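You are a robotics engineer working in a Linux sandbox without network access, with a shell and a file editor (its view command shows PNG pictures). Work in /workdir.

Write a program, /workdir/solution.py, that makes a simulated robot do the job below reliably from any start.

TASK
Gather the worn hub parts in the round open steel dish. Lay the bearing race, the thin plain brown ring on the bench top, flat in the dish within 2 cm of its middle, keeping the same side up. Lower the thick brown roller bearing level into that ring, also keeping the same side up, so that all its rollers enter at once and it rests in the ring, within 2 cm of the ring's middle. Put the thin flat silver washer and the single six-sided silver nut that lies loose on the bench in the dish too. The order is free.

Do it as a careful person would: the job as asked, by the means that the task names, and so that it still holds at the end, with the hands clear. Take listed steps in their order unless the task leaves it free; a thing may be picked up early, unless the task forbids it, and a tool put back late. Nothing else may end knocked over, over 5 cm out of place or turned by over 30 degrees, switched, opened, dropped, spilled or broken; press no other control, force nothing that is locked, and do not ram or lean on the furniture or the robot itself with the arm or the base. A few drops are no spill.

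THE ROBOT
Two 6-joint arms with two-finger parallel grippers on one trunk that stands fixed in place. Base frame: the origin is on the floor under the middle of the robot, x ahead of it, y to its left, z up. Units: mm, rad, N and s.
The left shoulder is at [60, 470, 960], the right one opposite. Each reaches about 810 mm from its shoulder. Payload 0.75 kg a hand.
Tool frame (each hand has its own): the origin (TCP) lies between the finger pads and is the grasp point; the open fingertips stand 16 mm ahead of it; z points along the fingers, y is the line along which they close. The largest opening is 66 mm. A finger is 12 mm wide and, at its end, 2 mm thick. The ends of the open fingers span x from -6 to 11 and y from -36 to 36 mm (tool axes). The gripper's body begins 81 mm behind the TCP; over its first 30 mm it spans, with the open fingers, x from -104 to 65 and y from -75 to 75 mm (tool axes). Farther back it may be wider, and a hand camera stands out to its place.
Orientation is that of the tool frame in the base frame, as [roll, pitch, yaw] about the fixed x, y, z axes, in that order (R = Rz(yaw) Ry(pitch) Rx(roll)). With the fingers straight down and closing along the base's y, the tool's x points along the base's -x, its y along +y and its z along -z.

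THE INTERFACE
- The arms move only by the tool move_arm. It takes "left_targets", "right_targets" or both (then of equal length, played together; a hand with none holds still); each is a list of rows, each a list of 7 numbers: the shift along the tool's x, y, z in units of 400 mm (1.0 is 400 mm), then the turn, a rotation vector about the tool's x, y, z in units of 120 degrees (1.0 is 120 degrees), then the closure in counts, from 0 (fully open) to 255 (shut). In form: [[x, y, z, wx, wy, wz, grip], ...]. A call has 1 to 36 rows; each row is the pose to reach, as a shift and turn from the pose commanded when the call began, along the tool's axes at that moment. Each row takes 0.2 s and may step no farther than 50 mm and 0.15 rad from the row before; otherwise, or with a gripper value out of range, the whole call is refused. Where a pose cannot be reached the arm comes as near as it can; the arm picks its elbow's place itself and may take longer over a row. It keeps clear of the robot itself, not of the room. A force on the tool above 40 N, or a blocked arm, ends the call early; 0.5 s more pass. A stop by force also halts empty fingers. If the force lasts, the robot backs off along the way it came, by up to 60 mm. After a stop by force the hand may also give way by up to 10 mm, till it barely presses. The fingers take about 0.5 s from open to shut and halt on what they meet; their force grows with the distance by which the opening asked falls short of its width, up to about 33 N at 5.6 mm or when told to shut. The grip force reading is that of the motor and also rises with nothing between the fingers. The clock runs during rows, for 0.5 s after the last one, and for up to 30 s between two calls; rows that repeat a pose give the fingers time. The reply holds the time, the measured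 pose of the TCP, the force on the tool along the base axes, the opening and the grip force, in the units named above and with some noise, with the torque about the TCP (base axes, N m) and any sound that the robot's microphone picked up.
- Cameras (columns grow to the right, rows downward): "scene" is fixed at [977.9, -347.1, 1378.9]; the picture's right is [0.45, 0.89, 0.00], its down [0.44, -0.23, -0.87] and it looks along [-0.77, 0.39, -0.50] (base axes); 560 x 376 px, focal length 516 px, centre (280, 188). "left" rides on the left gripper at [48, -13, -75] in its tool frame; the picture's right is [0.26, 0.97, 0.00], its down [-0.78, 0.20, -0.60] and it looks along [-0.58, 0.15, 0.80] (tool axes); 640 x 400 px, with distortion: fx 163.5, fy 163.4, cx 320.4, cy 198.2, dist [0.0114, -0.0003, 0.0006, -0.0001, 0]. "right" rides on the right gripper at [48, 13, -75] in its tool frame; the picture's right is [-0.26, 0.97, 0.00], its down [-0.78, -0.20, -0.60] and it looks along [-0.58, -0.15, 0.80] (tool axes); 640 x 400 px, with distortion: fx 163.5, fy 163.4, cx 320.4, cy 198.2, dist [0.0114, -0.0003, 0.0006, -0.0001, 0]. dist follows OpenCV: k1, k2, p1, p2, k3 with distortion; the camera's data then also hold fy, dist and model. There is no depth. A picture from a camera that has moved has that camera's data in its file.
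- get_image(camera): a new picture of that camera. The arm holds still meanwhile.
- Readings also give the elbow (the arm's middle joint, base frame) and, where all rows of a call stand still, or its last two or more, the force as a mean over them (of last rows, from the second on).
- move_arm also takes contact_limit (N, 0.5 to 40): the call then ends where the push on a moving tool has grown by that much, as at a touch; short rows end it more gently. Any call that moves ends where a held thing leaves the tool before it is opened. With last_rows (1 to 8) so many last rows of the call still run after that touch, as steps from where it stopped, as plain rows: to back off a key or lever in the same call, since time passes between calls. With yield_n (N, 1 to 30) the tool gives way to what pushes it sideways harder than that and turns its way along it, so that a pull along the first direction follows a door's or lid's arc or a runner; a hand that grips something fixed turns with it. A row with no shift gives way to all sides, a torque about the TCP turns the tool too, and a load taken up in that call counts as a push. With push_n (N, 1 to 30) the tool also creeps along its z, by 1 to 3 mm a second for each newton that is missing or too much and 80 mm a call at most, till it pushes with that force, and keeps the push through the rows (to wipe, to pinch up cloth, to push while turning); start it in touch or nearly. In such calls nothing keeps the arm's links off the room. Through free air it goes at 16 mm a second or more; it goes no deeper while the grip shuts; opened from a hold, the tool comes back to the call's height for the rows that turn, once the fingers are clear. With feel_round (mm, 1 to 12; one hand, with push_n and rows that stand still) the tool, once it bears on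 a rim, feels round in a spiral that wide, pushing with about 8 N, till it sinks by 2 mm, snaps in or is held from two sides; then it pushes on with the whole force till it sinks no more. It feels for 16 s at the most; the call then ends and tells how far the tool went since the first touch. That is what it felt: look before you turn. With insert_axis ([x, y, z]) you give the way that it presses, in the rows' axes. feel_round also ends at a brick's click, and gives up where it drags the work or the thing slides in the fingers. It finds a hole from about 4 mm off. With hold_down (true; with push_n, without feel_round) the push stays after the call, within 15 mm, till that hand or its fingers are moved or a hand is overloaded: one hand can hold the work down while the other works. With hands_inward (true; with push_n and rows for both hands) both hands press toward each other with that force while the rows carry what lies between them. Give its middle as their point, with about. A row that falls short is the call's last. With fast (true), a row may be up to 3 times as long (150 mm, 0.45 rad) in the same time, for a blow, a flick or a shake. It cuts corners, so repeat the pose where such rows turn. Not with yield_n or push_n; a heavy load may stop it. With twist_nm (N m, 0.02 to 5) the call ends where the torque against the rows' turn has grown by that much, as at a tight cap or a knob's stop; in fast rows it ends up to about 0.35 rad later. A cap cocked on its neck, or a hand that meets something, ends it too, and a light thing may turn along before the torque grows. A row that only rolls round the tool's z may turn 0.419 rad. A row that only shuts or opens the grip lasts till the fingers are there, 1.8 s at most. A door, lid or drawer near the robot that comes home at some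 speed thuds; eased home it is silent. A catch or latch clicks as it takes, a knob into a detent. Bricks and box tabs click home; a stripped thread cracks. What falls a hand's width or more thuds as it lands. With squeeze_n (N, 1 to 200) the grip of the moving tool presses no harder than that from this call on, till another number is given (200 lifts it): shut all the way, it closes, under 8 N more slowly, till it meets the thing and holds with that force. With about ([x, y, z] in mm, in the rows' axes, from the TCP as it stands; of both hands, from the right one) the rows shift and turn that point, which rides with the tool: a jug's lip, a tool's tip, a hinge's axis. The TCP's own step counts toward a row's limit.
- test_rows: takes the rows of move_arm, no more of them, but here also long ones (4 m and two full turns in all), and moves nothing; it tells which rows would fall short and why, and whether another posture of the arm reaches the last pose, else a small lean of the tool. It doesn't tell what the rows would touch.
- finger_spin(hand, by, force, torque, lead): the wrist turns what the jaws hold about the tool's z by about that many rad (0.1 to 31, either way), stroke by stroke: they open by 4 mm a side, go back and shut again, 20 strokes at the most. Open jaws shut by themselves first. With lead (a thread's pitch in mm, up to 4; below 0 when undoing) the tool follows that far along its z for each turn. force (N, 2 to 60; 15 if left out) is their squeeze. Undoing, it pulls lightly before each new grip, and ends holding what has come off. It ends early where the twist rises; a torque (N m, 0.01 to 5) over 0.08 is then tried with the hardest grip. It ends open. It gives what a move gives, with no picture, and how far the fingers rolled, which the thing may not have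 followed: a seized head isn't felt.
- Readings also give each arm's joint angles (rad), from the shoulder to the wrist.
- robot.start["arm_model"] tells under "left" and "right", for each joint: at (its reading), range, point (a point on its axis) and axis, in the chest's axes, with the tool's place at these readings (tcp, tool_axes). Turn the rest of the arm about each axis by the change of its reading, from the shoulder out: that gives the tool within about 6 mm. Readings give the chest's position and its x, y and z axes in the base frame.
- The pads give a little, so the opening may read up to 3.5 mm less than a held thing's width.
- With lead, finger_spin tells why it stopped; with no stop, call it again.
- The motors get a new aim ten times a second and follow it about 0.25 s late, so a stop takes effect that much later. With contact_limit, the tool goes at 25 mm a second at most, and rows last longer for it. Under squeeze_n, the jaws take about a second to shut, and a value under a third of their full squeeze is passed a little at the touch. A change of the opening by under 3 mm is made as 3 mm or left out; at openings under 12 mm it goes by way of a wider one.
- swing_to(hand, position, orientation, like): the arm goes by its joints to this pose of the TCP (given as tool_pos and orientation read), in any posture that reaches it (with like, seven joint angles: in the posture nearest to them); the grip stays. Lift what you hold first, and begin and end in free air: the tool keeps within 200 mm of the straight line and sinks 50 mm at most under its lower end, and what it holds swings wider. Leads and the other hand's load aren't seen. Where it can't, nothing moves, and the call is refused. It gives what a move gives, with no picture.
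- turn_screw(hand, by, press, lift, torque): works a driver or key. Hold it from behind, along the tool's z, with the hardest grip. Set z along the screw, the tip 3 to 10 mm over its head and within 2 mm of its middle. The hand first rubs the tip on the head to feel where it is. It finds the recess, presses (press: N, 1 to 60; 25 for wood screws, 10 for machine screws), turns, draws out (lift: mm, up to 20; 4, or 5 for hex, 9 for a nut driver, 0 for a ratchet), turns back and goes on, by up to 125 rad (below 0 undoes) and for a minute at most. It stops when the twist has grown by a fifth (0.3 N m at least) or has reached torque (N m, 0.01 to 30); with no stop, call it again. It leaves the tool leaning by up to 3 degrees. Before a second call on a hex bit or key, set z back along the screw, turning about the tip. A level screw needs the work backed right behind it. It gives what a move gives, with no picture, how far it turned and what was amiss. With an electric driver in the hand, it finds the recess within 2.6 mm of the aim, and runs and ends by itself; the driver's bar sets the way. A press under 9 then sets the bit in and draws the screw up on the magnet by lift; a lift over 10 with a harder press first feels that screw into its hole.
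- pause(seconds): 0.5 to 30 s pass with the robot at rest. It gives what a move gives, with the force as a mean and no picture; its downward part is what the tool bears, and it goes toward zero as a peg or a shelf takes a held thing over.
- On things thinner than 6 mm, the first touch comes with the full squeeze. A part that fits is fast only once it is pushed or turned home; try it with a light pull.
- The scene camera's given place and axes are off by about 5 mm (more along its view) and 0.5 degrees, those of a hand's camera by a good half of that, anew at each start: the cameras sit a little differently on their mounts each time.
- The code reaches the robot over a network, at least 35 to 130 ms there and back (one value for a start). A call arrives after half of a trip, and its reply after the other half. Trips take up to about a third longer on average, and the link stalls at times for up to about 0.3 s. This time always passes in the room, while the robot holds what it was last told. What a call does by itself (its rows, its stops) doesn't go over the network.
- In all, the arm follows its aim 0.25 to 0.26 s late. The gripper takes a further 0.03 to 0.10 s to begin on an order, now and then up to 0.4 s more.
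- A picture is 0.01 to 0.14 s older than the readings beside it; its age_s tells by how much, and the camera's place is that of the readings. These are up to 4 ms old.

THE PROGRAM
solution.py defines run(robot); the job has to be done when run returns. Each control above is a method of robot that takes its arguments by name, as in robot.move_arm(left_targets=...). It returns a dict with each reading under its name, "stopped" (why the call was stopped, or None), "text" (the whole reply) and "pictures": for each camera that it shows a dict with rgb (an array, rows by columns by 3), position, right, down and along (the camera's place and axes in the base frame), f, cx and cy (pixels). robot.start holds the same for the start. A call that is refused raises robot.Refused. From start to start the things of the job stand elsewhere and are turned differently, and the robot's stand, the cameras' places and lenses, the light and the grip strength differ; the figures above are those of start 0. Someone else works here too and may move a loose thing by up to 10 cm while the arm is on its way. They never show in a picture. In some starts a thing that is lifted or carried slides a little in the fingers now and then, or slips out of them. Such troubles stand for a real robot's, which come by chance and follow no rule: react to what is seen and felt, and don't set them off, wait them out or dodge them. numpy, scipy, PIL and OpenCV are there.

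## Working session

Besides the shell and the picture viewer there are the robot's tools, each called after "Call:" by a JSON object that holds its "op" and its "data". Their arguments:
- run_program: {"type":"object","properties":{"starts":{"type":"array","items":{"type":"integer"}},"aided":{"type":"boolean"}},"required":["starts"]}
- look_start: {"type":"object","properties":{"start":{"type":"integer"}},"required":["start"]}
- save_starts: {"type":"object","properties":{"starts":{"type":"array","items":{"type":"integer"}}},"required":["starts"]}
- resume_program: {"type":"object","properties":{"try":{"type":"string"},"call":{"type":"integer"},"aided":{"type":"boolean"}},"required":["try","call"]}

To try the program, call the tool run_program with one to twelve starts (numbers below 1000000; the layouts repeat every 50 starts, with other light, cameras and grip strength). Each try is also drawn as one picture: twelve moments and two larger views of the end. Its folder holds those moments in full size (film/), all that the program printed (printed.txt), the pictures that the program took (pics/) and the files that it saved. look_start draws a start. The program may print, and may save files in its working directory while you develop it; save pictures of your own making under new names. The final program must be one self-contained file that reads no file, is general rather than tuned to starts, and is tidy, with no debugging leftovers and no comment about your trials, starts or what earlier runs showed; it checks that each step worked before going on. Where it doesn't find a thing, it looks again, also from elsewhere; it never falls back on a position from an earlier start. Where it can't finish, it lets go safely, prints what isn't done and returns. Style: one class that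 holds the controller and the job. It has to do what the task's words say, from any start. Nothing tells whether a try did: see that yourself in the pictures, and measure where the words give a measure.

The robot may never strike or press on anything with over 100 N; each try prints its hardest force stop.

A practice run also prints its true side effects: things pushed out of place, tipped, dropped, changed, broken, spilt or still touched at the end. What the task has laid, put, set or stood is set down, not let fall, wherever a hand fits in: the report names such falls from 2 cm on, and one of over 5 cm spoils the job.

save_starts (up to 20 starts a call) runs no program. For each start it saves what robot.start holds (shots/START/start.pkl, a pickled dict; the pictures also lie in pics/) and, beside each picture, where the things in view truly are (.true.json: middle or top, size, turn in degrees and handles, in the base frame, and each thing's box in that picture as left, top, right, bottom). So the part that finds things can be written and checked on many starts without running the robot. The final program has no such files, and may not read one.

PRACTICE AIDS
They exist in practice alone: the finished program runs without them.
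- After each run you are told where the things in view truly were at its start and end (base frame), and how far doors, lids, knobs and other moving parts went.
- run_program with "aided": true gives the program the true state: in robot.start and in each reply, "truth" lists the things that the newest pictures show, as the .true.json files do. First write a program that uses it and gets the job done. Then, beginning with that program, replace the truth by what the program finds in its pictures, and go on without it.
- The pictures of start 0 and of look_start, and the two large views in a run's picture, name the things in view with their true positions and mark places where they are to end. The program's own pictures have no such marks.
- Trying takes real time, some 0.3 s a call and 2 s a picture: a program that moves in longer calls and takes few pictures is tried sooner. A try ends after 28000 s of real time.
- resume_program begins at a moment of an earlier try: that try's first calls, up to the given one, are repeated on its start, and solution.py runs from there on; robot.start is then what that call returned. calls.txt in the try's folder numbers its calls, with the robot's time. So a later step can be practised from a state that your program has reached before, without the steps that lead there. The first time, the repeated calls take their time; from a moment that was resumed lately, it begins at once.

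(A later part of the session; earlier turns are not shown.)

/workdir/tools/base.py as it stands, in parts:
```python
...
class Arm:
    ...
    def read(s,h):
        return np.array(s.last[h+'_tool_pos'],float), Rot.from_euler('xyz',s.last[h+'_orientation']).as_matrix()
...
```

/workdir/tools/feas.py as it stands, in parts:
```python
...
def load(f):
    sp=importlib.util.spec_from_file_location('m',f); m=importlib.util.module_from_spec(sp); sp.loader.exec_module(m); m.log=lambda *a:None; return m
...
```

```bash
cd /workdir && cat devlog.py | head -80; awk '/===== race 3/,/===== bearing 2 False/' runs/057_start410/out.txt | cut -c1-170 | grep -v ' 125 '
```

```text
import pickle, time
np.set_printoptions(precision=1, suppress=True, linewidth=200)
VIEWS = []; CUR = ['']
def slim(v):
    return {k: x for k, x in vars(v).items() if k not in ('grain', 'valid', 'detail', 'field')}
def truth(robot_reply, name):
    for t in robot_reply.get('truth', []):
        if t['name'] == name: return np.array(t['centre'])
class Spy:
    def __init__(s, robot): s.r = robot; s.start = robot.start; s.Refused = robot.Refused; s.truth = {t['name']: t for t in robot.start.get('truth', [])}; s.n = 0
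    def __getattr__(s, name):
        def call(**kw):
            r = getattr(s.r, name)(**kw); s.n += 1
            for t in r.get('truth', []): s.truth[t['name']] = t
            if r['stopped']: print('   STOP', s.n, name, r['stopped'])
            for k in r:
                if 'sound' in k or 'heard' in k: print('   SOUND', s.n, k, r[k])
            return r
        return call
_snap = Gatherer.snap
def snap(self, camera):
    v = _snap(self, camera); v.call = self.robot.n; v.mounts = {h: self.arms[h].mount for h in HANDS}; v.poses = {k: tuple(x) for k, x in self.poses.items()}; v.tag = ' '.join([f.name for f in __import__('traceback').extract_stack() if f.name in ('survey', 'pick', 'put', 'hunt', 'move', 'confirm')][-1:] + [CUR[0]]); v.truth = {k: dict(t) for k, t in self.robot.truth.items()}; VIEWS.append(v)
    if len(VIEWS) > 9: VIEWS[-3] = SimpleNamespace(**slim(VIEWS[-3]))
    return v
Gatherer.snap = snap
def _report(self, hand, what, p1, R1):
    p, R = self.pose(hand); arm = self.arms[hand]
    print('  %3d t%.0f' % (self.robot.n, self.reply['time_s']), hand[0], what, p1, 'err', p - p1, np.degrees(turn_of(R @ R1.T)), 'el %.2f' % self.angles(hand)[2], 'F', np.round(self.reply[hand + '_wrist_force']).astype(int), 'w', self.width(hand), self.reply[hand + '_grip_force'])
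_follow = Gatherer.follow
def follow(self, hand, poses, *a, **kw):
    r = _follow(self, hand, poses, *a, **kw); _report(self, hand, 'to', *poses[-1]); return r
Gatherer.follow = follow
_nudge = Gatherer.nudge
def nudge(self, hand, p, R, *a, **kw):
    r = _nudge(self, hand, p, R, *a, **kw); _report(self, hand, 'nu', p, R); return r
Gatherer.nudge = nudge
_look = Gatherer.look
def look(self, hand, *a, **kw):
    t = time.process_time(); v = _look(self, hand, *a, **kw); arm = self.arms[hand]
    print('  %3d look' % self.robot.n, hand[0], 'sup', v.support, 'shift', arm.shift, 'twist', np.degrees(turn_of(arm.twist)), 'cpu %.1f' % (time.process_time() - t)); return v
Gatherer.look = look
DRIVES = []
_drive = Gatherer.drive
def drive(self, hand, path, free=True, **kw):
    arm = self.arms[hand]; rec = dict(hand=hand, start=self.angles(hand), aim0=arm.aim.copy(), path=np.array(path), free=free, closure=arm.closure, part=CUR[0], width=self.width(hand), n=self.robot.n)
    r = _drive(self, hand, path, free, **kw)
    rec.update(done=r, now=self.angles(hand), aim1=arm.aim.copy(), played=PLAYED[0]); DRIVES.append(rec); ARMS.update(self.arms); return r
Gatherer.drive = drive
PLAYED = [None]; ARMS = {}
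_play = Gatherer.play
def play(self, hand, aims, **kw):
    r = _play(self, hand, aims, **kw); PLAYED[0] = self.arms[hand].aim.copy(); return r
Gatherer.play = play
def dump():
    pickle.dump((DRIVES, {h: {k: v for k, v in vars(a).items() if k != 'fixes'} for h, a in ARMS.items()}), open('drives.pkl', 'wb'))
    pickle.dump([slim(v) for v in VIEWS], open('views.pkl', 'wb'))

def log(*a):
    if a[0] == '=====': CUR[0] = a[1]
    print('      ', *[('%.2f' % x if isinstance(x, (float, np.floating)) else x) for x in a])
def run(robot):
    import builtins, traceback; out = open('out.txt', 'w'); _p = builtins.print; builtins.print = lambda *a, **k: _p(*a, file=out, flush=True)
    g = Gatherer(Spy(robot))
    try:
        g.run()
    except Exception:
        _p(traceback.format_exc()); print(traceback.format_exc())
    finally:
        dump(); builtins.print = _p; _p(open('out.txt').read().splitlines()[-1])

FULL = dict(dish='parts dish', race='worn bearing race', bearing='used outer wheel bearing', washer='flat washer', nut='large hex nut')
_hunt = Gatherer.hunt
def hunt(self, name, around=None):
    r = _hunt(self, name, around); t = self.robot.truth.get(FULL[name.split()[-1]], {})
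    if r: name = [n for n in either_way_up(name) if n in self.poses][0]
    print('   HUNT', name, self.poses[name].p if r else None, '%.0f' % slope_of(self.poses[name]) if r else '', 'TRUE', t.get('centre'), t.get('tilt'), t.get('foot_top_z')); return r
Gatherer.hunt = hunt
_inverse = inverse
       ===== race 3 False
       plan race 5.16 ('right', array([27., 27.]), '0.7 4.5')
  138 t293 r to [ 489.2  -79.5 1018.9] err [-0.1  0.2  0.3] [0.  0.  0.2] el 1.09 F [-15 -13  -4] w 66.0 0.0
  139 look r sup 1182 shift [-6.2  2.7  0.5] twist [0.  0.3 0. ] cpu 1.0
       find dish 7 0.78 [501.2 -64.4 900. ] 0.00
       find race 7 0.76 [489.2 -38.9 914. ] 0.00
       find washer 7 0.70 [ 480.9 -102.3  914. ] 0.00
       find nut 7 0.70 [550.5 -63.5 914. ] 0.00
  140 t297 r to [509.4 -61.2 963.4] err [ 1.2 -1.   1.3] [ 0.1 -0.3 -0.5] el 1.06 F [-14 -13  -2] w 66.0 0.1
  141 look r sup 554 shift [-6.4  2.6  0.3] twist [-0.   0.4  0. ] cpu 0.7
       find dish 7 0.63 [502.  -63.9 900. ] 0.00
       find race 7 0.77 [489.  -38.8 914. ] 0.00
       find washer 7 0.80 [ 480.9 -102.1  914. ] 0.00
       find nut 7 0.77 [550.6 -63.3 914. ] 0.00
  143 t301 r to [509.2 -61.1 935.4] err [-0.5  0.3  1.2] [ 0.2 -0.  -0.2] el 1.13 F [3 1 6] w 23.8 0.1
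       closed 5.90 33.10 [-0.6  0.6  0.7]
  146 t305 r to [508.6 -60.5 982.5] err [ 0.3 -0.2 -2.5] [-0.7  0.2  0.3] el 1.00 F [ 1  0 -8] w 5.9 32.7
  147 t306 r to [519.3 -77.2 982.4] err [-0.7  1.1  1.6] [ 0.5 -0.1 -0.2] el 1.03 F [11 10 -3] w 5.9 32.9
  148 look r sup 850 shift [-6.2  3.   0.4] twist [-0.   0.3  0. ] cpu 0.9
       grip race 0.68 [-0.7 -1.3 -0.6] [-0.7  0.4  0. ]
       find dish 7 0.58 [501.3 -64.3 900. ] 0.00
       find washer 7 0.94 [ 481.1 -102.1  914. ] 0.00
       find nut 7 0.68 [550.8 -63.5 914. ] 0.00
  149 t309 r to [519.  -76.  943.7] err [-0.8  0.4 -0.7] [-0.2  0.1 -0.3] el 1.13 F [3 2 5] w 5.9 32.8
  150 look r sup 469 shift [-6.2  3.1  0.3] twist [-0.   0.3  0. ] cpu 0.7
       grip race 0.62 [-0.4 -0.3 -0. ] [0.2 0.6 0. ]
       find dish 7 0.55 [501.5 -64.5 900. ] 0.00
       find washer 7 0.77 [ 480.8 -102.3  914. ] 0.00
  151 t311 r to [518.9 -75.7 933.3] err [0.4 2.2 2.5] [ 0.5 -0.1  0.3] el 1.16 F [ 9  6 10] w 5.9 32.7
       before [ 0.4  2.2 -0. ]
  152 t312 r to [519.3 -73.5 932.8] err [0.8 0.5 2.7] [ 0.3 -0.3 -0. ] el 1.17 F [ 6  5 11] w 5.9 32.8
       down [ 1.2  2.7 -0.3]
  154 t317 r to [ 499.8  -93.3 1038. ] err [-0.3  0.8  1. ] [ 0.2 -0.5  0. ] el 1.10 F [ 1  3 -8] w 13.0 0.0
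  156 look r sup 1250 shift [-5.9  2.6  0.6] twist [-0.   0.3  0. ] cpu 1.3
       find dish 7 0.86 [501.5 -64.3 900. ] 0.00
       find race 7 0.86 [501. -51. 914.] 0.00
       find washer 7 0.79 [ 481.3 -102.1  914. ] 0.00
       find nut 7 0.72 [550.8 -63.4 914. ] 0.00
       ===== bearing 2 False
```

```bash
cd /workdir && cat > tools/racestat.py <<'E'
import sys,glob,pickle,numpy as np,re
rows=[]
for run in sorted(sum([glob.glob('/workdir/runs/%s*'%a) for a in sys.argv[1:]],[])):
    try: V=pickle.load(open(run+'/views.pkl','rb'))
    except Exception: continue
    t=V[-1]['truth']
    if not t: continue
    out=open(run+'/out.txt').read()
    if not out.strip().endswith('in the dish.'): continue
    d=np.array(t['parts dish']['centre']); r=np.array(t['worn bearing race']['centre'])
    P=V[-1]['poses']
    def last(n):
        m=[x for x in re.findall(r'find %s 7 ([\d.-]+) \[([^\]]*)\]'%n,out) if float(x[0])>0.52]
        return np.array(m[-1][1].split(),float)
    md=np.linalg.norm((last('dish')-last('bearing'))[:2])
    # race offset before the bearing went in
    Vb=[v for v in V if v['tag'].endswith('bearing') and v['tag'].startswith('pick')]
    tb=Vb[-1]['truth']; rb=np.linalg.norm((np.array(tb['parts dish']['centre'])-tb['worn bearing race']['centre'])[:2])
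    rows.append((np.linalg.norm((d-r)[:2]),md,rb,run[-12:]))
A=np.array([r[:3] for r in rows]); print(len(A))
print('true hist',np.histogram(A[:,0],[0,4,8,10,12,14,16,18,20,30])[0])
print('meas-true mean %.2f sd %.2f min %.1f max %.1f'%((A[:,1]-A[:,0]).mean(),(A[:,1]-A[:,0]).std(),(A[:,1]-A[:,0]).min(),(A[:,1]-A[:,0]).max()))
print('shift by bearing mean %.2f sd %.2f max %.1f'%((A[:,0]-A[:,2]).mean(),(A[:,0]-A[:,2]).std(),(A[:,0]-A[:,2]).max()))
for r in sorted(rows)[-10:]: print('%.1f %.1f %.1f %s'%r)
E
python3 tools/racestat.py 04 05
```

```text
40
true hist [ 2  4  2 10 11  8  1  2  0]
meas-true mean -0.01 sd 0.51 min -0.9 max 1.2
shift by bearing mean 1.72 sd 1.85 max 5.0
14.4 14.5 11.2 048_start307
14.6 14.0 12.6 041_start253
14.9 14.4 12.0 040_start258
14.9 14.5 12.4 057_start401
15.0 14.6 10.0 056_start302
15.0 14.9 11.0 057_start406
15.7 14.9 11.7 041_start269
17.0 16.8 13.6 048_start302
18.0 17.7 14.0 057_start410
18.0 18.0 15.2 041_start262
```

Call:
{"op": "run_program", "data": {"starts": [412,413,414,415,416,417,418,419,420,421,422,423], "aided": true}}

```text
start 412: the program ran to its end; ended at 193 s after 106 calls; force stops 0; side effects: none; picture: runs/058_start412/film.png
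truly, at the start (base frame, mm): worn bearing race middle [342.0, 2.0, 907.0], turned -123.0 degrees; dish top [506.0, -90.0, 914.0], turned 14.0 degrees; used outer wheel bearing middle [421.0, -364.0, 908.0], turned 60.0 degrees; flat washer middle [340.0, -82.0, 901.0], turned -84.0 degrees; parts dish middle [506.0, -90.0, 921.0], turned 14.0 degrees; large hex nut middle [370.0, -150.0, 905.0], turned -90.0 degrees; grease brush middle [398.0, 413.0, 904.0], turned -89.0 degrees; red shop rag middle [430.0, 579.0, 903.0], its own corners [[311.0, 694.0, 901.0], [316.0, 467.0, 901.0], [549.0, 468.0, 901.0], [550.0, 694.0, 901.0]], 97% lying open; hand ratchet drive square middle [550.0, 360.0, 921.0], turned to -0.0 degrees (shut 0.0, open 360.0); hub dust cap middle [610.0, 580.0, 920.0], turned -90.0 degrees; hand ratchet middle [550.0, 268.0, 910.0], turned -90.0 degrees; cordless ratchet drive square middle [680.0, 400.0, 931.0], turned to 0.0 degrees (shut 0.0, open 360.0); hub dust cap middle [630.0, 670.0, 920.0], turned -90.0 degrees; cordless ratchet middle [680.0, 289.0, 921.0], turned 100.0 degrees; cordless ratchet trigger middle [680.0, 240.0, 946.0], slid to -0.0 (shut 0.0, open 4.0); short socket middle [641.0, -446.0, 918.0], turned -103.0 degrees
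truly, at the end (base frame, mm): worn bearing race middle [514.0, -78.0, 921.0], turned -144.0 degrees; dish top [506.0, -90.0, 914.0], turned 14.0 degrees; used outer wheel bearing middle [514.0, -78.0, 926.0], turned 83.0 degrees; parts dish middle [506.0, -90.0, 921.0], turned 14.0 degrees; grease brush middle [398.0, 413.0, 904.0], turned -89.0 degrees; red shop rag middle [430.0, 579.0, 903.0], its own corners [[311.0, 694.0, 901.0], [316.0, 467.0, 901.0], [549.0, 468.0, 901.0], [550.0, 694.0, 901.0]], 97% lying open; hand ratchet drive square middle [550.0, 360.0, 921.0], turned to -0.0 degrees (shut 0.0, open 360.0); hand ratchet reverse lever middle [546.0, 331.0, 919.0], turned to -30.0 degrees (shut -30.0, open 30.0); hand ratchet middle [550.0, 268.0, 910.0], turned -90.0 degrees; short socket middle [625.0, -500.0, 918.0], turned -109.0 degrees; short socket middle [633.0, -474.0, 918.0], turned -105.0 degrees; short socket middle [618.0, -524.0, 918.0], turned -35.0 degrees; short socket middle [641.0, -446.0, 918.0], turned -103.0 degrees; hub dust cap middle [610.0, 580.0, 920.0], turned -90.0 degrees; short socket middle [593.0, -606.0, 917.0], turned -111.0 degrees; socket tray middle [654.0, -468.0, 919.0], turned -105.0 degrees
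truly, parts that move: hand ratchet drive square turns from 0 (shut) to 360 (open) degrees: -0 at the start, -0 to -0 on the way, -0 at the end; cordless ratchet drive square turns from 0 (shut) to 360 (open) degrees: 0 at the start, 0 to 0 on the way, 0 at the end; cordless ratchet trigger slides from 0 (shut) to 4 (open) mm: -0 at the start, -0 to -0 on the way, -0 at the end; hand ratchet reverse lever turns from -30 (shut) to 30 (open) degrees: -30 at the start, -30 to -30 on the way, -30 at the end; cordless ratchet reverse lever turns from -30 (shut) to 30 (open) degrees: -30 at the start, -30 to -30 on the way, -30 at the end
All parts are in the dish.

start 413: the program ran to its end; ended at 188 s after 103 calls; force stops 0; side effects: none; picture: runs/058_start413/film.png
truly, at the start (base frame, mm): worn bearing race middle [462.0, 5.0, 907.0], turned 7.0 degrees; dish top [467.0, -142.0, 914.0], turned 95.0 degrees; used outer wheel bearing middle [300.0, -275.0, 908.0], turned -48.0 degrees; flat washer middle [308.0, -25.0, 901.0], turned 70.0 degrees; parts dish middle [467.0, -142.0, 921.0], turned 95.0 degrees; large hex nut middle [320.0, -200.0, 905.0], turned -90.0 degrees; red shop rag middle [380.0, 529.0, 903.0], its own corners [[261.0, 644.0, 901.0], [266.0, 417.0, 901.0], [499.0, 418.0, 901.0], [500.0, 644.0, 901.0]], 97% lying open; grease brush middle [349.0, 363.0, 904.0], turned -89.0 degrees; hub dust cap middle [560.0, 530.0, 920.0], turned -90.0 degrees; hand ratchet drive square middle [500.0, 310.0, 921.0], turned to -0.0 degrees (shut 0.0, open 360.0); hand ratchet reverse lever middle [496.0, 281.0, 919.0], turned to -30.0 degrees (shut -30.0, open 30.0); hub dust cap middle [580.0, 620.0, 920.0], turned -90.0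 degrees; cordless ratchet drive square middle [630.0, 350.0, 931.0], turned to 0.0 degrees (shut 0.0, open 360.0); hand ratchet middle [500.0, 218.0, 910.0], turned -90.0 degrees; cordless ratchet middle [630.0, 239.0, 921.0], turned 100.0 degrees; cordless ratchet trigger middle [630.0, 190.0, 946.0], slid to -0.0 (shut 0.0, open 4.0)
truly, at the end (base frame, mm): worn bearing race middle [467.0, -134.0, 921.0], turned -18.0 degrees; dish top [467.0, -142.0, 914.0], turned 95.0 degrees; used outer wheel bearing middle [467.0, -134.0, 926.0], turned -43.0 degrees; parts dish middle [467.0, -142.0, 921.0], turned 95.0 degrees; grease brush middle [349.0, 363.0, 904.0], turned -89.0 degrees; red shop rag middle [380.0, 529.0, 903.0], its own corners [[261.0, 644.0, 901.0], [266.0, 417.0, 901.0], [499.0, 418.0, 901.0], [500.0, 644.0, 901.0]], 97% lying open; hand ratchet drive square middle [500.0, 310.0, 921.0], turned to -0.0 degrees (shut 0.0, open 360.0); hand ratchet reverse lever middle [496.0, 281.0, 919.0], turned to -30.0 degrees (shut -30.0, open 30.0); hand ratchet middle [500.0, 218.0, 910.0], turned -90.0 degrees; hub dust cap middle [560.0, 530.0, 920.0], turned -90.0 degrees; short socket middle [591.0, -496.0, 918.0], turned -103.0 degrees; cordless ratchet drive square middle [630.0, 350.0, 931.0], turned to 0.0 degrees (shut 0.0, open 360.0); cordless ratchet reverse lever middle [626.0, 319.0, 929.0], turned to -30.0 degrees (shut -30.0, open 30.0); socket tray middle [604.0, -518.0, 919.0], turned -105.0 degrees; deep socket middle [636.0, -488.0, 935.0], turned -83.0 degrees; deep socket middle [628.0, -515.0, 935.0], turned -113.0 degrees
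truly, parts that move: hand ratchet drive square turns from 0 (shut) to 360 (open) degrees: -0 at the start, -0 to -0 on the way, -0 at the end; hand ratchet reverse lever turns from -30 (shut) to 30 (open) degrees: -30 at the start, -30 to -30 on the way, -30 at the end; cordless ratchet drive square turns from 0 (shut) to 360 (open) degrees: 0 at the start, 0 to 0 on the way, 0 at the end; cordless ratchet trigger slides from 0 (shut) to 4 (open) mm: -0 at the start, -0 to -0 on the way, -0 at the end; cordless ratchet reverse lever turns from -30 (shut) to 30 (open) degrees: -30 at the start, -30 to -30 on the way, -30 at the end
All parts are in the dish.

start 414: the program ran to its end; ended at 185 s after 101 calls; force stops 0; side effects: none; picture: runs/058_start414/film.png
truly, at the start (base frame, mm): worn bearing race middle [505.0, 104.0, 907.0], turned 103.0 degrees; dish top [494.0, -47.0, 914.0], turned 174.0 degrees; used outer wheel bearing middle [417.0, -185.0, 908.0], turned 5.0 degrees; flat washer middle [317.0, -61.0, 901.0], turned -73.0 degrees; parts dish middle [494.0, -47.0, 921.0], turned 174.0 degrees; large hex nut middle [370.0, -100.0, 905.0], turned -90.0 degrees; hand ratchet middle [550.0, 318.0, 910.0], turned -90.0 degrees
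truly, at the end (base frame, mm): worn bearing race middle [497.0, -36.0, 921.0], turned 53.0 degrees; dish top [494.0, -47.0, 914.0], turned 174.0 degrees; used outer wheel bearing middle [497.0, -36.0, 926.0], turned 12.0 degrees; flat washer middle [463.0, -79.0, 915.0], turned -91.0 degrees; parts dish middle [494.0, -47.0, 921.0], turned 174.0 degrees; large hex nut middle [545.0, -46.0, 919.0], turned -102.0 degrees; hand ratchet middle [550.0, 318.0, 910.0], turned -90.0 degrees; short socket middle [610.0, -495.0, 917.0], turned -139.0 degrees; short socket middle [618.0, -474.0, 918.0], turned -35.0 degrees; short socket middle [604.0, -516.0, 917.0], turned -107.0 degrees; short socket middle [625.0, -450.0, 918.0], turned -109.0 degrees; short socket middle [599.0, -536.0, 917.0], turned -131.0 degrees; short socket middle [633.0, -424.0, 918.0], turned -105.0 degrees; short socket middle [641.0, -396.0, 918.0], turned -103.0 degrees; socket tray middle [654.0, -418.0, 919.0], turned -105.0 degrees; deep socket middle [669.0, -442.0, 935.0], turned -85.0 degrees
truly, parts that move: universal joint head turns from -28 (shut) to 28 (open) degrees: 13 at the start, 13 to 13 on the way, 13 at the end; hand ratchet drive square turns from 0 (shut) to 360 (open) degrees: -0 at the start, -0 to -0 on the way, -0 at the end; cordless ratchet trigger slides from 0 (shut) to 4 (open) mm: -0 at the start, -0 to -0 on the way, -0 at the end; hand ratchet reverse lever turns from -30 (shut) to 30 (open) degrees: -30 at the start, -30 to -30 on the way, -30 at the end; cordless ratchet reverse lever turns from -30 (shut) to 30 (open) degrees: -30 at the start, -30 to -30 on the way, -30 at the end; cordless ratchet drive square turns from 0 (shut) to 360 (open) degrees: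 0 at the start, 0 to 0 on the way, 0 at the end
All parts are in the dish.

start 415: the program ran to its end; ended at 195 s after 112 calls; force stops 0; side effects: none; picture: runs/058_start415/film.png
truly, at the start (base frame, mm): worn bearing race middle [368.0, 6.0, 907.0], turned 158.0 degrees; dish top [473.0, -134.0, 914.0], turned -1.0 degrees; used outer wheel bearing middle [437.0, -310.0, 908.0], turned -34.0 degrees; flat washer middle [262.0, -14.0, 901.0], turned -69.0 degrees; parts dish middle [473.0, -134.0, 921.0], turned -1.0 degrees; large hex nut middle [320.0, -200.0, 905.0], turned -90.0 degrees; red shop rag middle [380.0, 529.0, 903.0], its own corners [[261.0, 644.0, 901.0], [266.0, 417.0, 901.0], [499.0, 418.0, 901.0], [500.0, 644.0, 901.0]], 97% lying open; grease brush middle [348.0, 363.0, 904.0], turned -89.0 degrees; hub dust cap middle [560.0, 530.0, 920.0], turned -90.0 degrees; hand ratchet drive square middle [500.0, 310.0, 921.0], turned to -0.0 degrees (shut 0.0, open 360.0); hand ratchet reverse lever middle [496.0, 281.0, 919.0], turned to -30.0 degrees (shut -30.0, open 30.0); hub dust cap middle [580.0, 620.0, 920.0], turned -90.0 degrees; cordless ratchet drive square middle [630.0, 350.0, 931.0], turned to 0.0 degrees (shut 0.0, open 360.0); hand ratchet middle [500.0, 218.0, 910.0], turned -90.0 degrees; cordless ratchet middle [630.0, 239.0, 921.0], turned 100.0 degrees; cordless ratchet trigger middle [630.0, 190.0, 946.0], slid to -0.0 (shut 0.0, open 4.0)
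truly, at the end (base frame, mm): worn bearing race middle [471.0, -123.0, 921.0], turned 146.0 degrees; dish top [473.0, -134.0, 914.0], turned -1.0 degrees; used outer wheel bearing middle [471.0, -123.0, 926.0], turned -17.0 degrees; flat washer middle [464.0, -178.0, 915.0], turned -60.0 degrees; parts dish middle [473.0, -134.0, 921.0], turned -1.0 degrees; large hex nut middle [520.0, -120.0, 919.0], turned -103.0 degrees; grease brush middle [348.0, 363.0, 904.0], turned -89.0 degrees; red shop rag middle [380.0, 529.0, 903.0], its own corners [[261.0, 644.0, 901.0], [266.0, 417.0, 901.0], [499.0, 418.0, 901.0], [500.0, 644.0, 901.0]], 97% lying open; hand ratchet drive square middle [500.0, 310.0, 921.0], turned to -0.0 degrees (shut 0.0, open 360.0); hand ratchet reverse lever middle [496.0, 281.0, 919.0], turned to -30.0 degrees (shut -30.0, open 30.0); hand ratchet middle [500.0, 218.0, 910.0], turned -90.0 degrees; hub dust cap middle [560.0, 530.0, 920.0], turned -90.0 degrees; short socket middle [591.0, -496.0, 918.0], turned -103.0 degrees; short socket middle [583.0, -524.0, 918.0], turned -105.0 degrees; cordless ratchet drive square middle [630.0, 350.0, 931.0], turned to 0.0 degrees (shut 0.0, open 360.0); short socket middle [560.0, -595.0, 917.0], turned -139.0 degrees
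truly, parts that move: hand ratchet drive square turns from 0 (shut) to 360 (open) degrees: -0 at the start, -0 to -0 on the way, -0 at the end; hand ratchet reverse lever turns from -30 (shut) to 30 (open) degrees: -30 at the start, -30 to -30 on the way, -30 at the end; cordless ratchet drive square turns from 0 (shut) to 360 (open) degrees: 0 at the start, 0 to 0 on the way, 0 at the end; cordless ratchet trigger slides from 0 (shut) to 4 (open) mm: -0 at the start, -0 to -0 on the way, -0 at the end; cordless ratchet reverse lever turns from -30 (shut) to 30 (open) degrees: -30 at the start, -30 to -30 on the way, -30 at the end
All parts are in the dish.

start 416: the program ran to its end; ended at 186 s after 101 calls; force stops 0; side effects: none; picture: runs/058_start416/film.png
truly, at the start (base frame, mm): worn bearing race middle [484.0, 259.0, 907.0], turned 130.0 degrees; dish top [524.0, 51.0, 914.0], turned -95.0 degrees; used outer wheel bearing middle [461.0, -169.0, 908.0], turned 45.0 degrees; flat washer middle [400.0, 174.0, 901.0], turned -171.0 degrees; parts dish middle [524.0, 51.0, 921.0], turned -95.0 degrees; large hex nut middle [420.0, 50.0, 905.0], turned -90.0 degrees
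truly, at the end (base frame, mm): worn bearing race middle [523.0, 57.0, 921.0], turned 119.0 degrees; dish top [524.0, 51.0, 914.0], turned -95.0 degrees; used outer wheel bearing middle [523.0, 57.0, 926.0], turned 99.0 degrees; flat washer middle [558.0, 16.0, 915.0], turned -176.0 degrees; parts dish middle [524.0, 51.0, 921.0], turned -95.0 degrees; large hex nut middle [571.0, 52.0, 919.0], turned -99.0 degrees; grease brush middle [448.0, 613.0, 904.0], turned -89.0 degrees; hand ratchet middle [600.0, 468.0, 910.0], turned -90.0 degrees; hand ratchet drive square middle [600.0, 560.0, 921.0], turned to -0.0 degrees (shut 0.0, open 360.0); short socket middle [643.0, -406.0, 917.0], turned -111.0 degrees; short socket middle [649.0, -386.0, 917.0], turned -131.0 degrees; short socket middle [654.0, -366.0, 917.0], turned -107.0 degrees; short socket middle [660.0, -345.0, 917.0], turned -139.0 degrees; short socket middle [668.0, -324.0, 918.0], turned -35.0 degrees; short socket middle [675.0, -300.0, 918.0], turned -109.0 degrees; short socket middle [683.0, -274.0, 918.0], turned -105.0 degrees
truly, parts that move: cordless ratchet trigger slides from 0 (shut) to 4 (open) mm: -0 at the start, -0 to -0 on the way, -0 at the end; hand ratchet reverse lever turns from -30 (shut) to 30 (open) degrees: -30 at the start, -30 to -30 on the way, -30 at the end; hand ratchet drive square turns from 0 (shut) to 360 (open) degrees: -0 at the start, -0 to -0 on the way, -0 at the end; universal joint head turns from -28 (shut) to 28 (open) degrees: 13 at the start, 13 to 13 on the way, 13 at the end; cordless ratchet reverse lever turns from -30 (shut) to 30 (open) degrees: -30 at the start, -30 to -30 on the way, -30 at the end
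All parts are in the dish.

start 417: the program ran to its end; ended at 188 s after 102 calls; force stops 0; side effects: none; picture: runs/058_start417/film.png
truly, at the start (base frame, mm): worn bearing race middle [479.0, 102.0, 907.0], turned 159.0 degrees; dish top [517.0, -39.0, 914.0], turned 169.0 degrees; used outer wheel bearing middle [463.0, -250.0, 908.0], turned -116.0 degrees; flat washer middle [312.0, 70.0, 901.0], turned -29.0 degrees; parts dish middle [517.0, -39.0, 921.0], turned 169.0 degrees; large hex nut middle [370.0, -100.0, 905.0], turned -90.0 degrees; hand ratchet middle [550.0, 318.0, 910.0], turned -90.0 degrees
truly, at the end (base frame, mm): worn bearing race middle [512.0, -40.0, 921.0], turned -163.0 degrees; dish top [517.0, -39.0, 914.0], turned 169.0 degrees; used outer wheel bearing middle [512.0, -40.0, 926.0], turned -100.0 degrees; flat washer middle [550.0, -4.0, 915.0], turned -63.0 degrees; parts dish middle [517.0, -39.0, 921.0], turned 169.0 degrees; large hex nut middle [563.0, -38.0, 919.0], turned -100.0 degrees; hand ratchet middle [550.0, 318.0, 910.0], turned -90.0 degrees; short socket middle [610.0, -495.0, 917.0], turned -139.0 degrees; short socket middle [618.0, -474.0, 918.0], turned -35.0 degrees; short socket middle [604.0, -516.0, 917.0], turned -107.0 degrees; short socket middle [625.0, -450.0, 918.0], turned -109.0 degrees; short socket middle [599.0, -536.0, 917.0], turned -131.0 degrees; short socket middle [633.0, -424.0, 918.0], turned -105.0 degrees; short socket middle [593.0, -556.0, 917.0], turned -111.0 degrees; short socket middle [641.0, -396.0, 918.0], turned -103.0 degrees; socket tray middle [654.0, -418.0, 919.0], turned -105.0 degrees
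truly, parts that move: universal joint head turns from -28 (shut) to 28 (open) degrees: 13 at the start, 13 to 13 on the way, 13 at the end; cordless ratchet trigger slides from 0 (shut) to 4 (open) mm: -0 at the start, -0 to -0 on the way, -0 at the end; hand ratchet reverse lever turns from -30 (shut) to 30 (open) degrees: -30 at the start, -30 to -30 on the way, -30 at the end; hand ratchet drive square turns from 0 (shut) to 360 (open) degrees: -0 at the start, -0 to -0 on the way, -0 at the end; cordless ratchet reverse lever turns from -30 (shut) to 30 (open) degrees: -30 at the start, -30 to -30 on the way, -30 at the end; cordless ratchet drive square turns from 0 (shut) to 360 (open) degrees: 0 at the start, 0 to 0 on the way, 0 at the end
All parts are in the dish.

start 418: the program ran to its end; ended at 179 s after 104 calls; force stops 0; side effects: none; picture: runs/058_start418/film.png
truly, at the start (base frame, mm): worn bearing race middle [474.0, 5.0, 907.0], turned -32.0 degrees; dish top [484.0, -182.0, 914.0], turned 64.0 degrees; used outer wheel bearing middle [296.0, -304.0, 908.0], turned 121.0 degrees; flat washer middle [296.0, -35.0, 901.0], turned 109.0 degrees; parts dish middle [484.0, -182.0, 921.0], turned 64.0 degrees; large hex nut middle [320.0, -200.0, 905.0], turned -90.0 degrees; red shop rag middle [380.0, 529.0, 903.0], its own corners [[261.0, 644.0, 901.0], [266.0, 417.0, 901.0], [499.0, 418.0, 901.0], [500.0, 644.0, 901.0]], 97% lying open; grease brush middle [349.0, 363.0, 904.0], turned -89.0 degrees; hand ratchet drive square middle [500.0, 310.0, 921.0], turned to -0.0 degrees (shut 0.0, open 360.0); hub dust cap middle [560.0, 530.0, 920.0], turned -90.0 degrees; hand ratchet reverse lever middle [496.0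, 281.0, 919.0], turned to -30.0 degrees (shut -30.0, open 30.0); hub dust cap middle [580.0, 620.0, 920.0], turned -90.0 degrees; hand ratchet middle [500.0, 218.0, 910.0], turned -90.0 degrees; cordless ratchet drive square middle [630.0, 350.0, 931.0], turned to 0.0 degrees (shut 0.0, open 360.0); short socket middle [591.0, -496.0, 918.0], turned -103.0 degrees
truly, at the end (base frame, mm): worn bearing race middle [494.0, -187.0, 921.0], turned -49.0 degrees; dish top [484.0, -182.0, 914.0], turned 64.0 degrees; used outer wheel bearing middle [494.0, -186.0, 926.0], turned 119.0 degrees; flat washer middle [440.0, -195.0, 915.0], turned 62.0 degrees; parts dish middle [484.0, -182.0, 921.0], turned 64.0 degrees; grease brush middle [349.0, 363.0, 904.0], turned -89.0 degrees; red shop rag middle [380.0, 529.0, 903.0], its own corners [[261.0, 644.0, 901.0], [266.0, 417.0, 901.0], [499.0, 418.0, 901.0], [500.0, 644.0, 901.0]], 97% lying open; hand ratchet drive square middle [500.0, 310.0, 921.0], turned to -0.0 degrees (shut 0.0, open 360.0); hand ratchet reverse lever middle [496.0, 281.0, 919.0], turned to -30.0 degrees (shut -30.0, open 30.0); hand ratchet middle [500.0, 218.0, 910.0], turned -90.0 degrees; hub dust cap middle [560.0, 530.0, 920.0], turned -90.0 degrees; short socket middle [591.0, -496.0, 918.0], turned -103.0 degrees; short socket middle [583.0, -524.0, 918.0], turned -105.0 degrees; short socket middle [574.0, -550.0, 918.0], turned -109.0 degrees; short socket middle [568.0, -574.0, 918.0], turned -35.0 degrees; cordless ratchet drive square middle [630.0, 350.0, 931.0], turned to 0.0 degrees (shut 0.0, open 360.0)
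truly, parts that move: hand ratchet drive square turns from 0 (shut) to 360 (open) degrees: -0 at the start, -0 to -0 on the way, -0 at the end; hand ratchet reverse lever turns from -30 (shut) to 30 (open) degrees: -30 at the start, -30 to -30 on the way, -30 at the end; cordless ratchet drive square turns from 0 (shut) to 360 (open) degrees: 0 at the start, 0 to 0 on the way, 0 at the end; cordless ratchet trigger slides from 0 (shut) to 4 (open) mm: -0 at the start, -0 to -0 on the way, -0 at the end; cordless ratchet reverse lever turns from -30 (shut) to 30 (open) degrees: -30 at the start, -30 to -30 on the way, -30 at the end
All parts are in the dish.

start 419: the program ran to its end; ended at 242 s after 128 calls; force stops 0; side effects: none; picture: runs/058_start419/film.png
truly, at the start (base frame, mm): worn bearing race middle [521.0, 55.0, 907.0], turned -95.0 degrees; used outer wheel bearing middle [469.0, -324.0, 908.0], turned 18.0 degrees; flat washer middle [354.0, 27.0, 901.0], turned -87.0 degrees; parts dish middle [481.0, -83.0, 921.0], turned 176.0 degrees; large hex nut middle [370.0, -150.0, 905.0], turned -90.0 degrees; red shop rag middle [430.0, 579.0, 903.0], its own corners [[311.0, 694.0, 901.0], [316.0, 467.0, 901.0], [549.0, 468.0, 901.0], [550.0, 694.0, 901.0]], 97% lying open; hub dust cap middle [610.0, 580.0, 920.0], turned -90.0 degrees; hub dust cap middle [630.0, 670.0, 920.0], turned -90.0 degrees; grease brush middle [398.0, 413.0, 904.0], turned -89.0 degrees; hand ratchet drive square middle [550.0, 360.0, 921.0], turned to -0.0 degrees (shut 0.0, open 360.0); hand ratchet reverse lever middle [546.0, 331.0, 919.0], turned to -30.0 degrees (shut -30.0, open 30.0); cordless ratchet drive square middle [680.0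, 400.0, 931.0], turned to 0.0 degrees (shut 0.0, open 360.0)
truly, at the end (base frame, mm): worn bearing race middle [483.0, -86.0, 921.0], turned -154.0 degrees; dish top [481.0, -83.0, 914.0], turned 177.0 degrees; used outer wheel bearing middle [483.0, -86.0, 926.0], turned 41.0 degrees; parts dish middle [481.0, -83.0, 921.0], turned 177.0 degrees; grease brush middle [398.0, 413.0, 904.0], turned -89.0 degrees; red shop rag middle [430.0, 579.0, 903.0], its own corners [[311.0, 694.0, 901.0], [316.0, 467.0, 901.0], [549.0, 468.0, 901.0], [550.0, 694.0, 901.0]], 97% lying open; hand ratchet drive square middle [550.0, 360.0, 921.0], turned to -0.0 degrees (shut 0.0, open 360.0); hand ratchet reverse lever middle [546.0, 331.0, 919.0], turned to -30.0 degrees (shut -30.0, open 30.0); hand ratchet middle [550.0, 268.0, 910.0], turned -90.0 degrees; short socket middle [625.0, -500.0, 918.0], turned -109.0 degrees; short socket middle [633.0, -474.0, 918.0], turned -105.0 degrees; short socket middle [618.0, -524.0, 918.0], turned -35.0 degrees; short socket middle [641.0, -446.0, 918.0], turned -103.0 degrees; short socket middle [610.0, -545.0, 917.0], turned -139.0 degrees; hub dust cap middle [610.0, 580.0, 920.0], turned -90.0 degrees; short socket middle [593.0, -606.0, 917.0], turned -111.0 degrees
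truly, parts that move: hand ratchet drive square turns from 0 (shut) to 360 (open) degrees: -0 at the start, -0 to -0 on the way, -0 at the end; hand ratchet reverse lever turns from -30 (shut) to 30 (open) degrees: -30 at the start, -30 to -30 on the way, -30 at the end; cordless ratchet drive square turns from 0 (shut) to 360 (open) degrees: 0 at the start, 0 to 0 on the way, 0 at the end; cordless ratchet trigger slides from 0 (shut) to 4 (open) mm: -0 at the start, -0 to -0 on the way, -0 at the end; cordless ratchet reverse lever turns from -30 (shut) to 30 (open) degrees: -30 at the start, -30 to -30 on the way, -30 at the end
All parts are in the dish.

start 420: the program ran to its end; ended at 237 s after 126 calls; force stops 0; side effects: none; picture: runs/058_start420/film.png
truly, at the start (base frame, mm): worn bearing race middle [476.0, 4.0, 907.0], turned 131.0 degrees; dish top [473.0, -161.0, 914.0], turned 13.0 degrees; used outer wheel bearing middle [316.0, -354.0, 908.0], turned -68.0 degrees; flat washer middle [269.0, -192.0, 901.0], turned -49.0 degrees; parts dish middle [473.0, -161.0, 921.0], turned 13.0 degrees; large hex nut middle [320.0, -200.0, 905.0], turned -90.0 degrees; red shop rag middle [380.0, 529.0, 903.0], its own corners [[261.0, 644.0, 901.0], [266.0, 417.0, 901.0], [499.0, 418.0, 901.0], [500.0, 644.0, 901.0]], 97% lying open; grease brush middle [349.0, 363.0, 904.0], turned -89.0 degrees; hub dust cap middle [560.0, 530.0, 920.0], turned -90.0 degrees; hand ratchet drive square middle [500.0, 310.0, 921.0], turned to -0.0 degrees (shut 0.0, open 360.0); hand ratchet reverse lever middle [496.0, 281.0, 919.0], turned to -30.0 degrees (shut -30.0, open 30.0); hub dust cap middle [580.0, 620.0, 920.0], turned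 -90.0 degrees; cordless ratchet drive square middle [630.0, 350.0, 931.0], turned to 0.0 degrees (shut 0.0, open 360.0); hand ratchet middle [500.0, 218.0, 910.0], turned -90.0 degrees; short socket middle [591.0, -496.0, 918.0], turned -103.0 degrees; short socket middle [583.0, -524.0, 918.0], turned -105.0 degrees
truly, at the end (base frame, mm): worn bearing race middle [485.0, -162.0, 921.0], turned 118.0 degrees; dish top [473.0, -161.0, 914.0], turned 13.0 degrees; used outer wheel bearing middle [485.0, -162.0, 927.0], turned -85.0 degrees; flat washer middle [430.0, -160.0, 915.0], turned -106.0 degrees; parts dish middle [473.0, -161.0, 921.0], turned 13.0 degrees; grease brush middle [349.0, 363.0, 904.0], turned -89.0 degrees; red shop rag middle [380.0, 529.0, 903.0], its own corners [[261.0, 644.0, 901.0], [266.0, 417.0, 901.0], [499.0, 418.0, 901.0], [500.0, 644.0, 901.0]], 97% lying open; hand ratchet drive square middle [500.0, 310.0, 921.0], turned to -0.0 degrees (shut 0.0, open 360.0); hand ratchet reverse lever middle [496.0, 281.0, 919.0], turned to -30.0 degrees (shut -30.0, open 30.0); hand ratchet middle [500.0, 218.0, 910.0], turned -90.0 degrees; hub dust cap middle [560.0, 530.0, 920.0], turned -90.0 degrees; short socket middle [591.0, -496.0, 918.0], turned -103.0 degrees; short socket middle [583.0, -524.0, 918.0], turned -105.0 degrees; cordless ratchet drive square middle [630.0, 350.0, 931.0], turned to 0.0 degrees (shut 0.0, open 360.0); cordless ratchet reverse lever middle [626.0, 319.0, 929.0], turned to -30.0 degrees (shut -30.0, open 30.0); socket tray middle [604.0, -518.0, 919.0], turned -105.0 degrees
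truly, parts that move: hand ratchet drive square turns from 0 (shut) to 360 (open) degrees: -0 at the start, -0 to -0 on the way, -0 at the end; hand ratchet reverse lever turns from -30 (shut) to 30 (open) degrees: -30 at the start, -30 to -30 on the way, -30 at the end; cordless ratchet drive square turns from 0 (shut) to 360 (open) degrees: 0 at the start, 0 to 0 on the way, 0 at the end; cordless ratchet trigger slides from 0 (shut) to 4 (open) mm: -0 at the start, -0 to -0 on the way, -0 at the end; cordless ratchet reverse lever turns from -30 (shut) to 30 (open) degrees: -30 at the start, -30 to -30 on the way, -30 at the end
All parts are in the dish.

start 421: the program ran to its end; ended at 207 s after 115 calls; force stops 0; side effects: none; picture: runs/058_start421/film.png
truly, at the start (base frame, mm): worn bearing race middle [366.0, 40.0, 907.0], turned -156.0 degrees; dish top [527.0, -70.0, 914.0], turned 87.0 degrees; used outer wheel bearing middle [495.0, -208.0, 908.0], turned 147.0 degrees; flat washer middle [308.0, -55.0, 901.0], turned -161.0 degrees; parts dish middle [527.0, -70.0, 921.0], turned 87.0 degrees; large hex nut middle [370.0, -150.0, 905.0], turned -90.0 degrees; hand ratchet middle [550.0, 268.0, 910.0], turned -90.0 degrees; grease brush middle [398.0, 413.0, 904.0], turned -89.0 degrees
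truly, at the end (base frame, mm): worn bearing race middle [528.0, -71.0, 921.0], turned -177.0 degrees; dish top [527.0, -70.0, 914.0], turned 87.0 degrees; used outer wheel bearing middle [528.0, -71.0, 926.0], turned 156.0 degrees; flat washer middle [551.0, -28.0, 915.0], turned -164.0 degrees; parts dish middle [527.0, -70.0, 921.0], turned 87.0 degrees; large hex nut middle [576.0, -57.0, 919.0], turned -77.0 degrees; grease brush middle [398.0, 413.0, 904.0], turned -89.0 degrees; red shop rag middle [430.0, 579.0, 903.0], its own corners [[311.0, 694.0, 901.0], [316.0, 467.0, 901.0], [549.0, 468.0, 901.0], [550.0, 694.0, 901.0]], 97% lying open; hand ratchet drive square middle [550.0, 360.0, 921.0], turned to -0.0 degrees (shut 0.0, open 360.0); hand ratchet reverse lever middle [546.0, 331.0, 919.0], turned to -30.0 degrees (shut -30.0, open 30.0); hand ratchet middle [550.0, 268.0, 910.0], turned -90.0 degrees; short socket middle [625.0, -500.0, 918.0], turned -109.0 degrees; short socket middle [633.0, -474.0, 918.0], turned -105.0 degrees; short socket middle [618.0, -524.0, 918.0], turned -35.0 degrees; short socket middle [641.0, -446.0, 918.0], turned -103.0 degrees; hub dust cap middle [610.0, 580.0, 920.0], turned -90.0 degrees
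truly, parts that move: hand ratchet drive square turns from 0 (shut) to 360 (open) degrees: -0 at the start, -0 to -0 on the way, -0 at the end; cordless ratchet trigger slides from 0 (shut) to 4 (open) mm: -0 at the start, -0 to -0 on the way, -0 at the end; hand ratchet reverse lever turns from -30 (shut) to 30 (open) degrees: -30 at the start, -30 to -30 on the way, -30 at the end; cordless ratchet reverse lever turns from -30 (shut) to 30 (open) degrees: -30 at the start, -30 to -30 on the way, -30 at the end; cordless ratchet drive square turns from 0 (shut) to 360 (open) degrees: 0 at the start, 0 to 0 on the way, 0 at the end; universal joint head turns from -28 (shut) to 28 (open) degrees: 13 at the start, 13 to 13 on the way, 13 at the end
All parts are in the dish.

start 422: the program ran to its end; ended at 210 s after 114 calls; force stops 0; side effects: none; picture: runs/058_start422/film.png
truly, at the start (base frame, mm): worn bearing race middle [374.0, 6.0, 907.0], turned 82.0 degrees; dish top [524.0, -135.0, 914.0], turned -83.0 degrees; used outer wheel bearing middle [351.0, -296.0, 908.0], turned 74.0 degrees; flat washer middle [315.0, -150.0, 901.0], turned -64.0 degrees; parts dish middle [524.0, -135.0, 921.0], turned -83.0 degrees; large hex nut middle [370.0, -200.0, 905.0], turned -90.0 degrees; red shop rag middle [430.0, 529.0, 903.0], its own corners [[311.0, 644.0, 901.0], [316.0, 417.0, 901.0], [549.0, 418.0, 901.0], [550.0, 644.0, 901.0]], 97% lying open; grease brush middle [398.0, 363.0, 904.0], turned -89.0 degrees; hub dust cap middle [610.0, 530.0, 920.0], turned -90.0 degrees; hand ratchet drive square middle [550.0, 310.0, 921.0], turned to -0.0 degrees (shut 0.0, open 360.0); hand ratchet reverse lever middle [546.0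, 281.0, 919.0], turned to -30.0 degrees (shut -30.0, open 30.0); hub dust cap middle [630.0, 620.0, 920.0], turned -90.0 degrees; short socket middle [641.0, -496.0, 918.0], turned -103.0 degrees; short socket middle [633.0, -524.0, 918.0], turned -105.0 degrees; short socket middle [625.0, -550.0, 918.0], turned -109.0 degrees; short socket middle [618.0, -574.0, 918.0], turned -35.0 degrees
truly, at the end (base frame, mm): worn bearing race middle [538.0, -129.0, 921.0], turned 43.0 degrees; dish top [524.0, -135.0, 914.0], turned -83.0 degrees; used outer wheel bearing middle [538.0, -129.0, 926.0], turned 79.0 degrees; flat washer middle [483.0, -146.0, 915.0], turned -87.0 degrees; parts dish middle [524.0, -135.0, 921.0], turned -83.0 degrees; large hex nut middle [513.0, -179.0, 919.0], turned -47.0 degrees; grease brush middle [398.0, 363.0, 904.0], turned -89.0 degrees; red shop rag middle [430.0, 529.0, 903.0], its own corners [[311.0, 644.0, 901.0], [316.0, 417.0, 901.0], [549.0, 418.0, 901.0], [550.0, 644.0, 901.0]], 97% lying open; hand ratchet drive square middle [550.0, 310.0, 921.0], turned to -0.0 degrees (shut 0.0, open 360.0); hand ratchet reverse lever middle [546.0, 281.0, 919.0], turned to -30.0 degrees (shut -30.0, open 30.0); hand ratchet middle [550.0, 218.0, 910.0], turned -90.0 degrees; hub dust cap middle [610.0, 530.0, 920.0], turned -90.0 degrees; short socket middle [641.0, -496.0, 918.0], turned -103.0 degrees; short socket middle [633.0, -524.0, 918.0], turned -105.0 degrees; short socket middle [610.0, -595.0, 917.0], turned -139.0 degrees; socket tray middle [654.0, -518.0, 919.0], turned -105.0 degrees
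truly, parts that move: hand ratchet drive square turns from 0 (shut) to 360 (open) degrees: -0 at the start, -0 to -0 on the way, -0 at the end; hand ratchet reverse lever turns from -30 (shut) to 30 (open) degrees: -30 at the start, -30 to -30 on the way, -30 at the end; cordless ratchet drive square turns from 0 (shut) to 360 (open) degrees: 0 at the start, 0 to 0 on the way, 0 at the end; cordless ratchet trigger slides from 0 (shut) to 4 (open) mm: -0 at the start, -0 to -0 on the way, -0 at the end; cordless ratchet reverse lever turns from -30 (shut) to 30 (open) degrees: -30 at the start, -30 to -30 on the way, -30 at the end; universal joint head turns from -28 (shut) to 28 (open) degrees: 13 at the start, 13 to 13 on the way, 13 at the end
All parts are in the dish.

start 423: the program ran to its end; ended at 194 s after 103 calls; force stops 0; side effects: none; picture: runs/058_start423/film.png
truly, at the start (base frame, mm): worn bearing race middle [387.0, 56.0, 907.0], turned 144.0 degrees; dish top [460.0, -80.0, 914.0], turned -90.0 degrees; used outer wheel bearing middle [438.0, -260.0, 908.0], turned 28.0 degrees; flat washer middle [295.0, 26.0, 901.0], turned -161.0 degrees; parts dish middle [460.0, -80.0, 921.0], turned -90.0 degrees; large hex nut middle [320.0, -150.0, 905.0], turned -90.0 degrees; grease brush middle [349.0, 413.0, 904.0], turned -89.0 degrees; red shop rag middle [380.0, 579.0, 903.0], its own corners [[261.0, 694.0, 901.0], [266.0, 467.0, 901.0], [499.0, 468.0, 901.0], [500.0, 694.0, 901.0]], 97% lying open; hand ratchet drive square middle [500.0, 360.0, 921.0], turned to -0.0 degrees (shut 0.0, open 360.0); hand ratchet reverse lever middle [496.0, 331.0, 919.0], turned to -30.0 degrees (shut -30.0, open 30.0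); hub dust cap middle [560.0, 580.0, 920.0], turned -90.0 degrees; cordless ratchet drive square middle [630.0, 400.0, 931.0], turned to 0.0 degrees (shut 0.0, open 360.0); hand ratchet middle [500.0, 268.0, 910.0], turned -90.0 degrees; hub dust cap middle [580.0, 670.0, 920.0], turned -90.0 degrees; cordless ratchet middle [630.0, 289.0, 921.0], turned 100.0 degrees; cordless ratchet trigger middle [630.0, 240.0, 946.0], slid to -0.0 (shut 0.0, open 4.0)
truly, at the end (base frame, mm): worn bearing race middle [470.0, -68.0, 921.0], turned 131.0 degrees; dish top [460.0, -80.0, 914.0], turned -91.0 degrees; used outer wheel bearing middle [470.0, -68.0, 926.0], turned 43.0 degrees; flat washer middle [431.0, -110.0, 915.0], turned 178.0 degrees; parts dish middle [460.0, -80.0, 921.0], turned -91.0 degrees; grease brush middle [349.0, 413.0, 904.0], turned -89.0 degrees; hand ratchet drive square middle [500.0, 360.0, 921.0], turned to -0.0 degrees (shut 0.0, open 360.0); hand ratchet reverse lever middle [496.0, 331.0, 919.0], turned to -30.0 degrees (shut -30.0, open 30.0); red shop rag middle [380.0, 579.0, 903.0], its own corners [[261.0, 694.0, 901.0], [266.0, 467.0, 901.0], [499.0, 468.0, 901.0], [500.0, 694.0, 901.0]], 97% lying open; hand ratchet middle [500.0, 268.0, 910.0], turned -90.0 degrees; short socket middle [583.0, -474.0, 918.0], turned -105.0 degrees; short socket middle [574.0, -500.0, 918.0], turned -109.0 degrees; short socket middle [591.0, -446.0, 918.0], turned -103.0 degrees; short socket middle [568.0, -524.0, 918.0], turned -35.0 degrees; hub dust cap middle [560.0, 580.0, 920.0], turned -90.0 degrees; socket tray middle [604.0, -468.0, 919.0], turned -105.0 degrees
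truly, parts that move: hand ratchet drive square turns from 0 (shut) to 360 (open) degrees: -0 at the start, -0 to -0 on the way, -0 at the end; hand ratchet reverse lever turns from -30 (shut) to 30 (open) degrees: -30 at the start, -30 to -30 on the way, -30 at the end; cordless ratchet drive square turns from 0 (shut) to 360 (open) degrees: 0 at the start, 0 to 0 on the way, 0 at the end; cordless ratchet trigger slides from 0 (shut) to 4 (open) mm: -0 at the start, -0 to -0 on the way, -0 at the end; cordless ratchet reverse lever turns from -30 (shut) to 30 (open) degrees: -30 at the start, -30 to -30 on the way, -30 at the end
All parts are in the dish.
```

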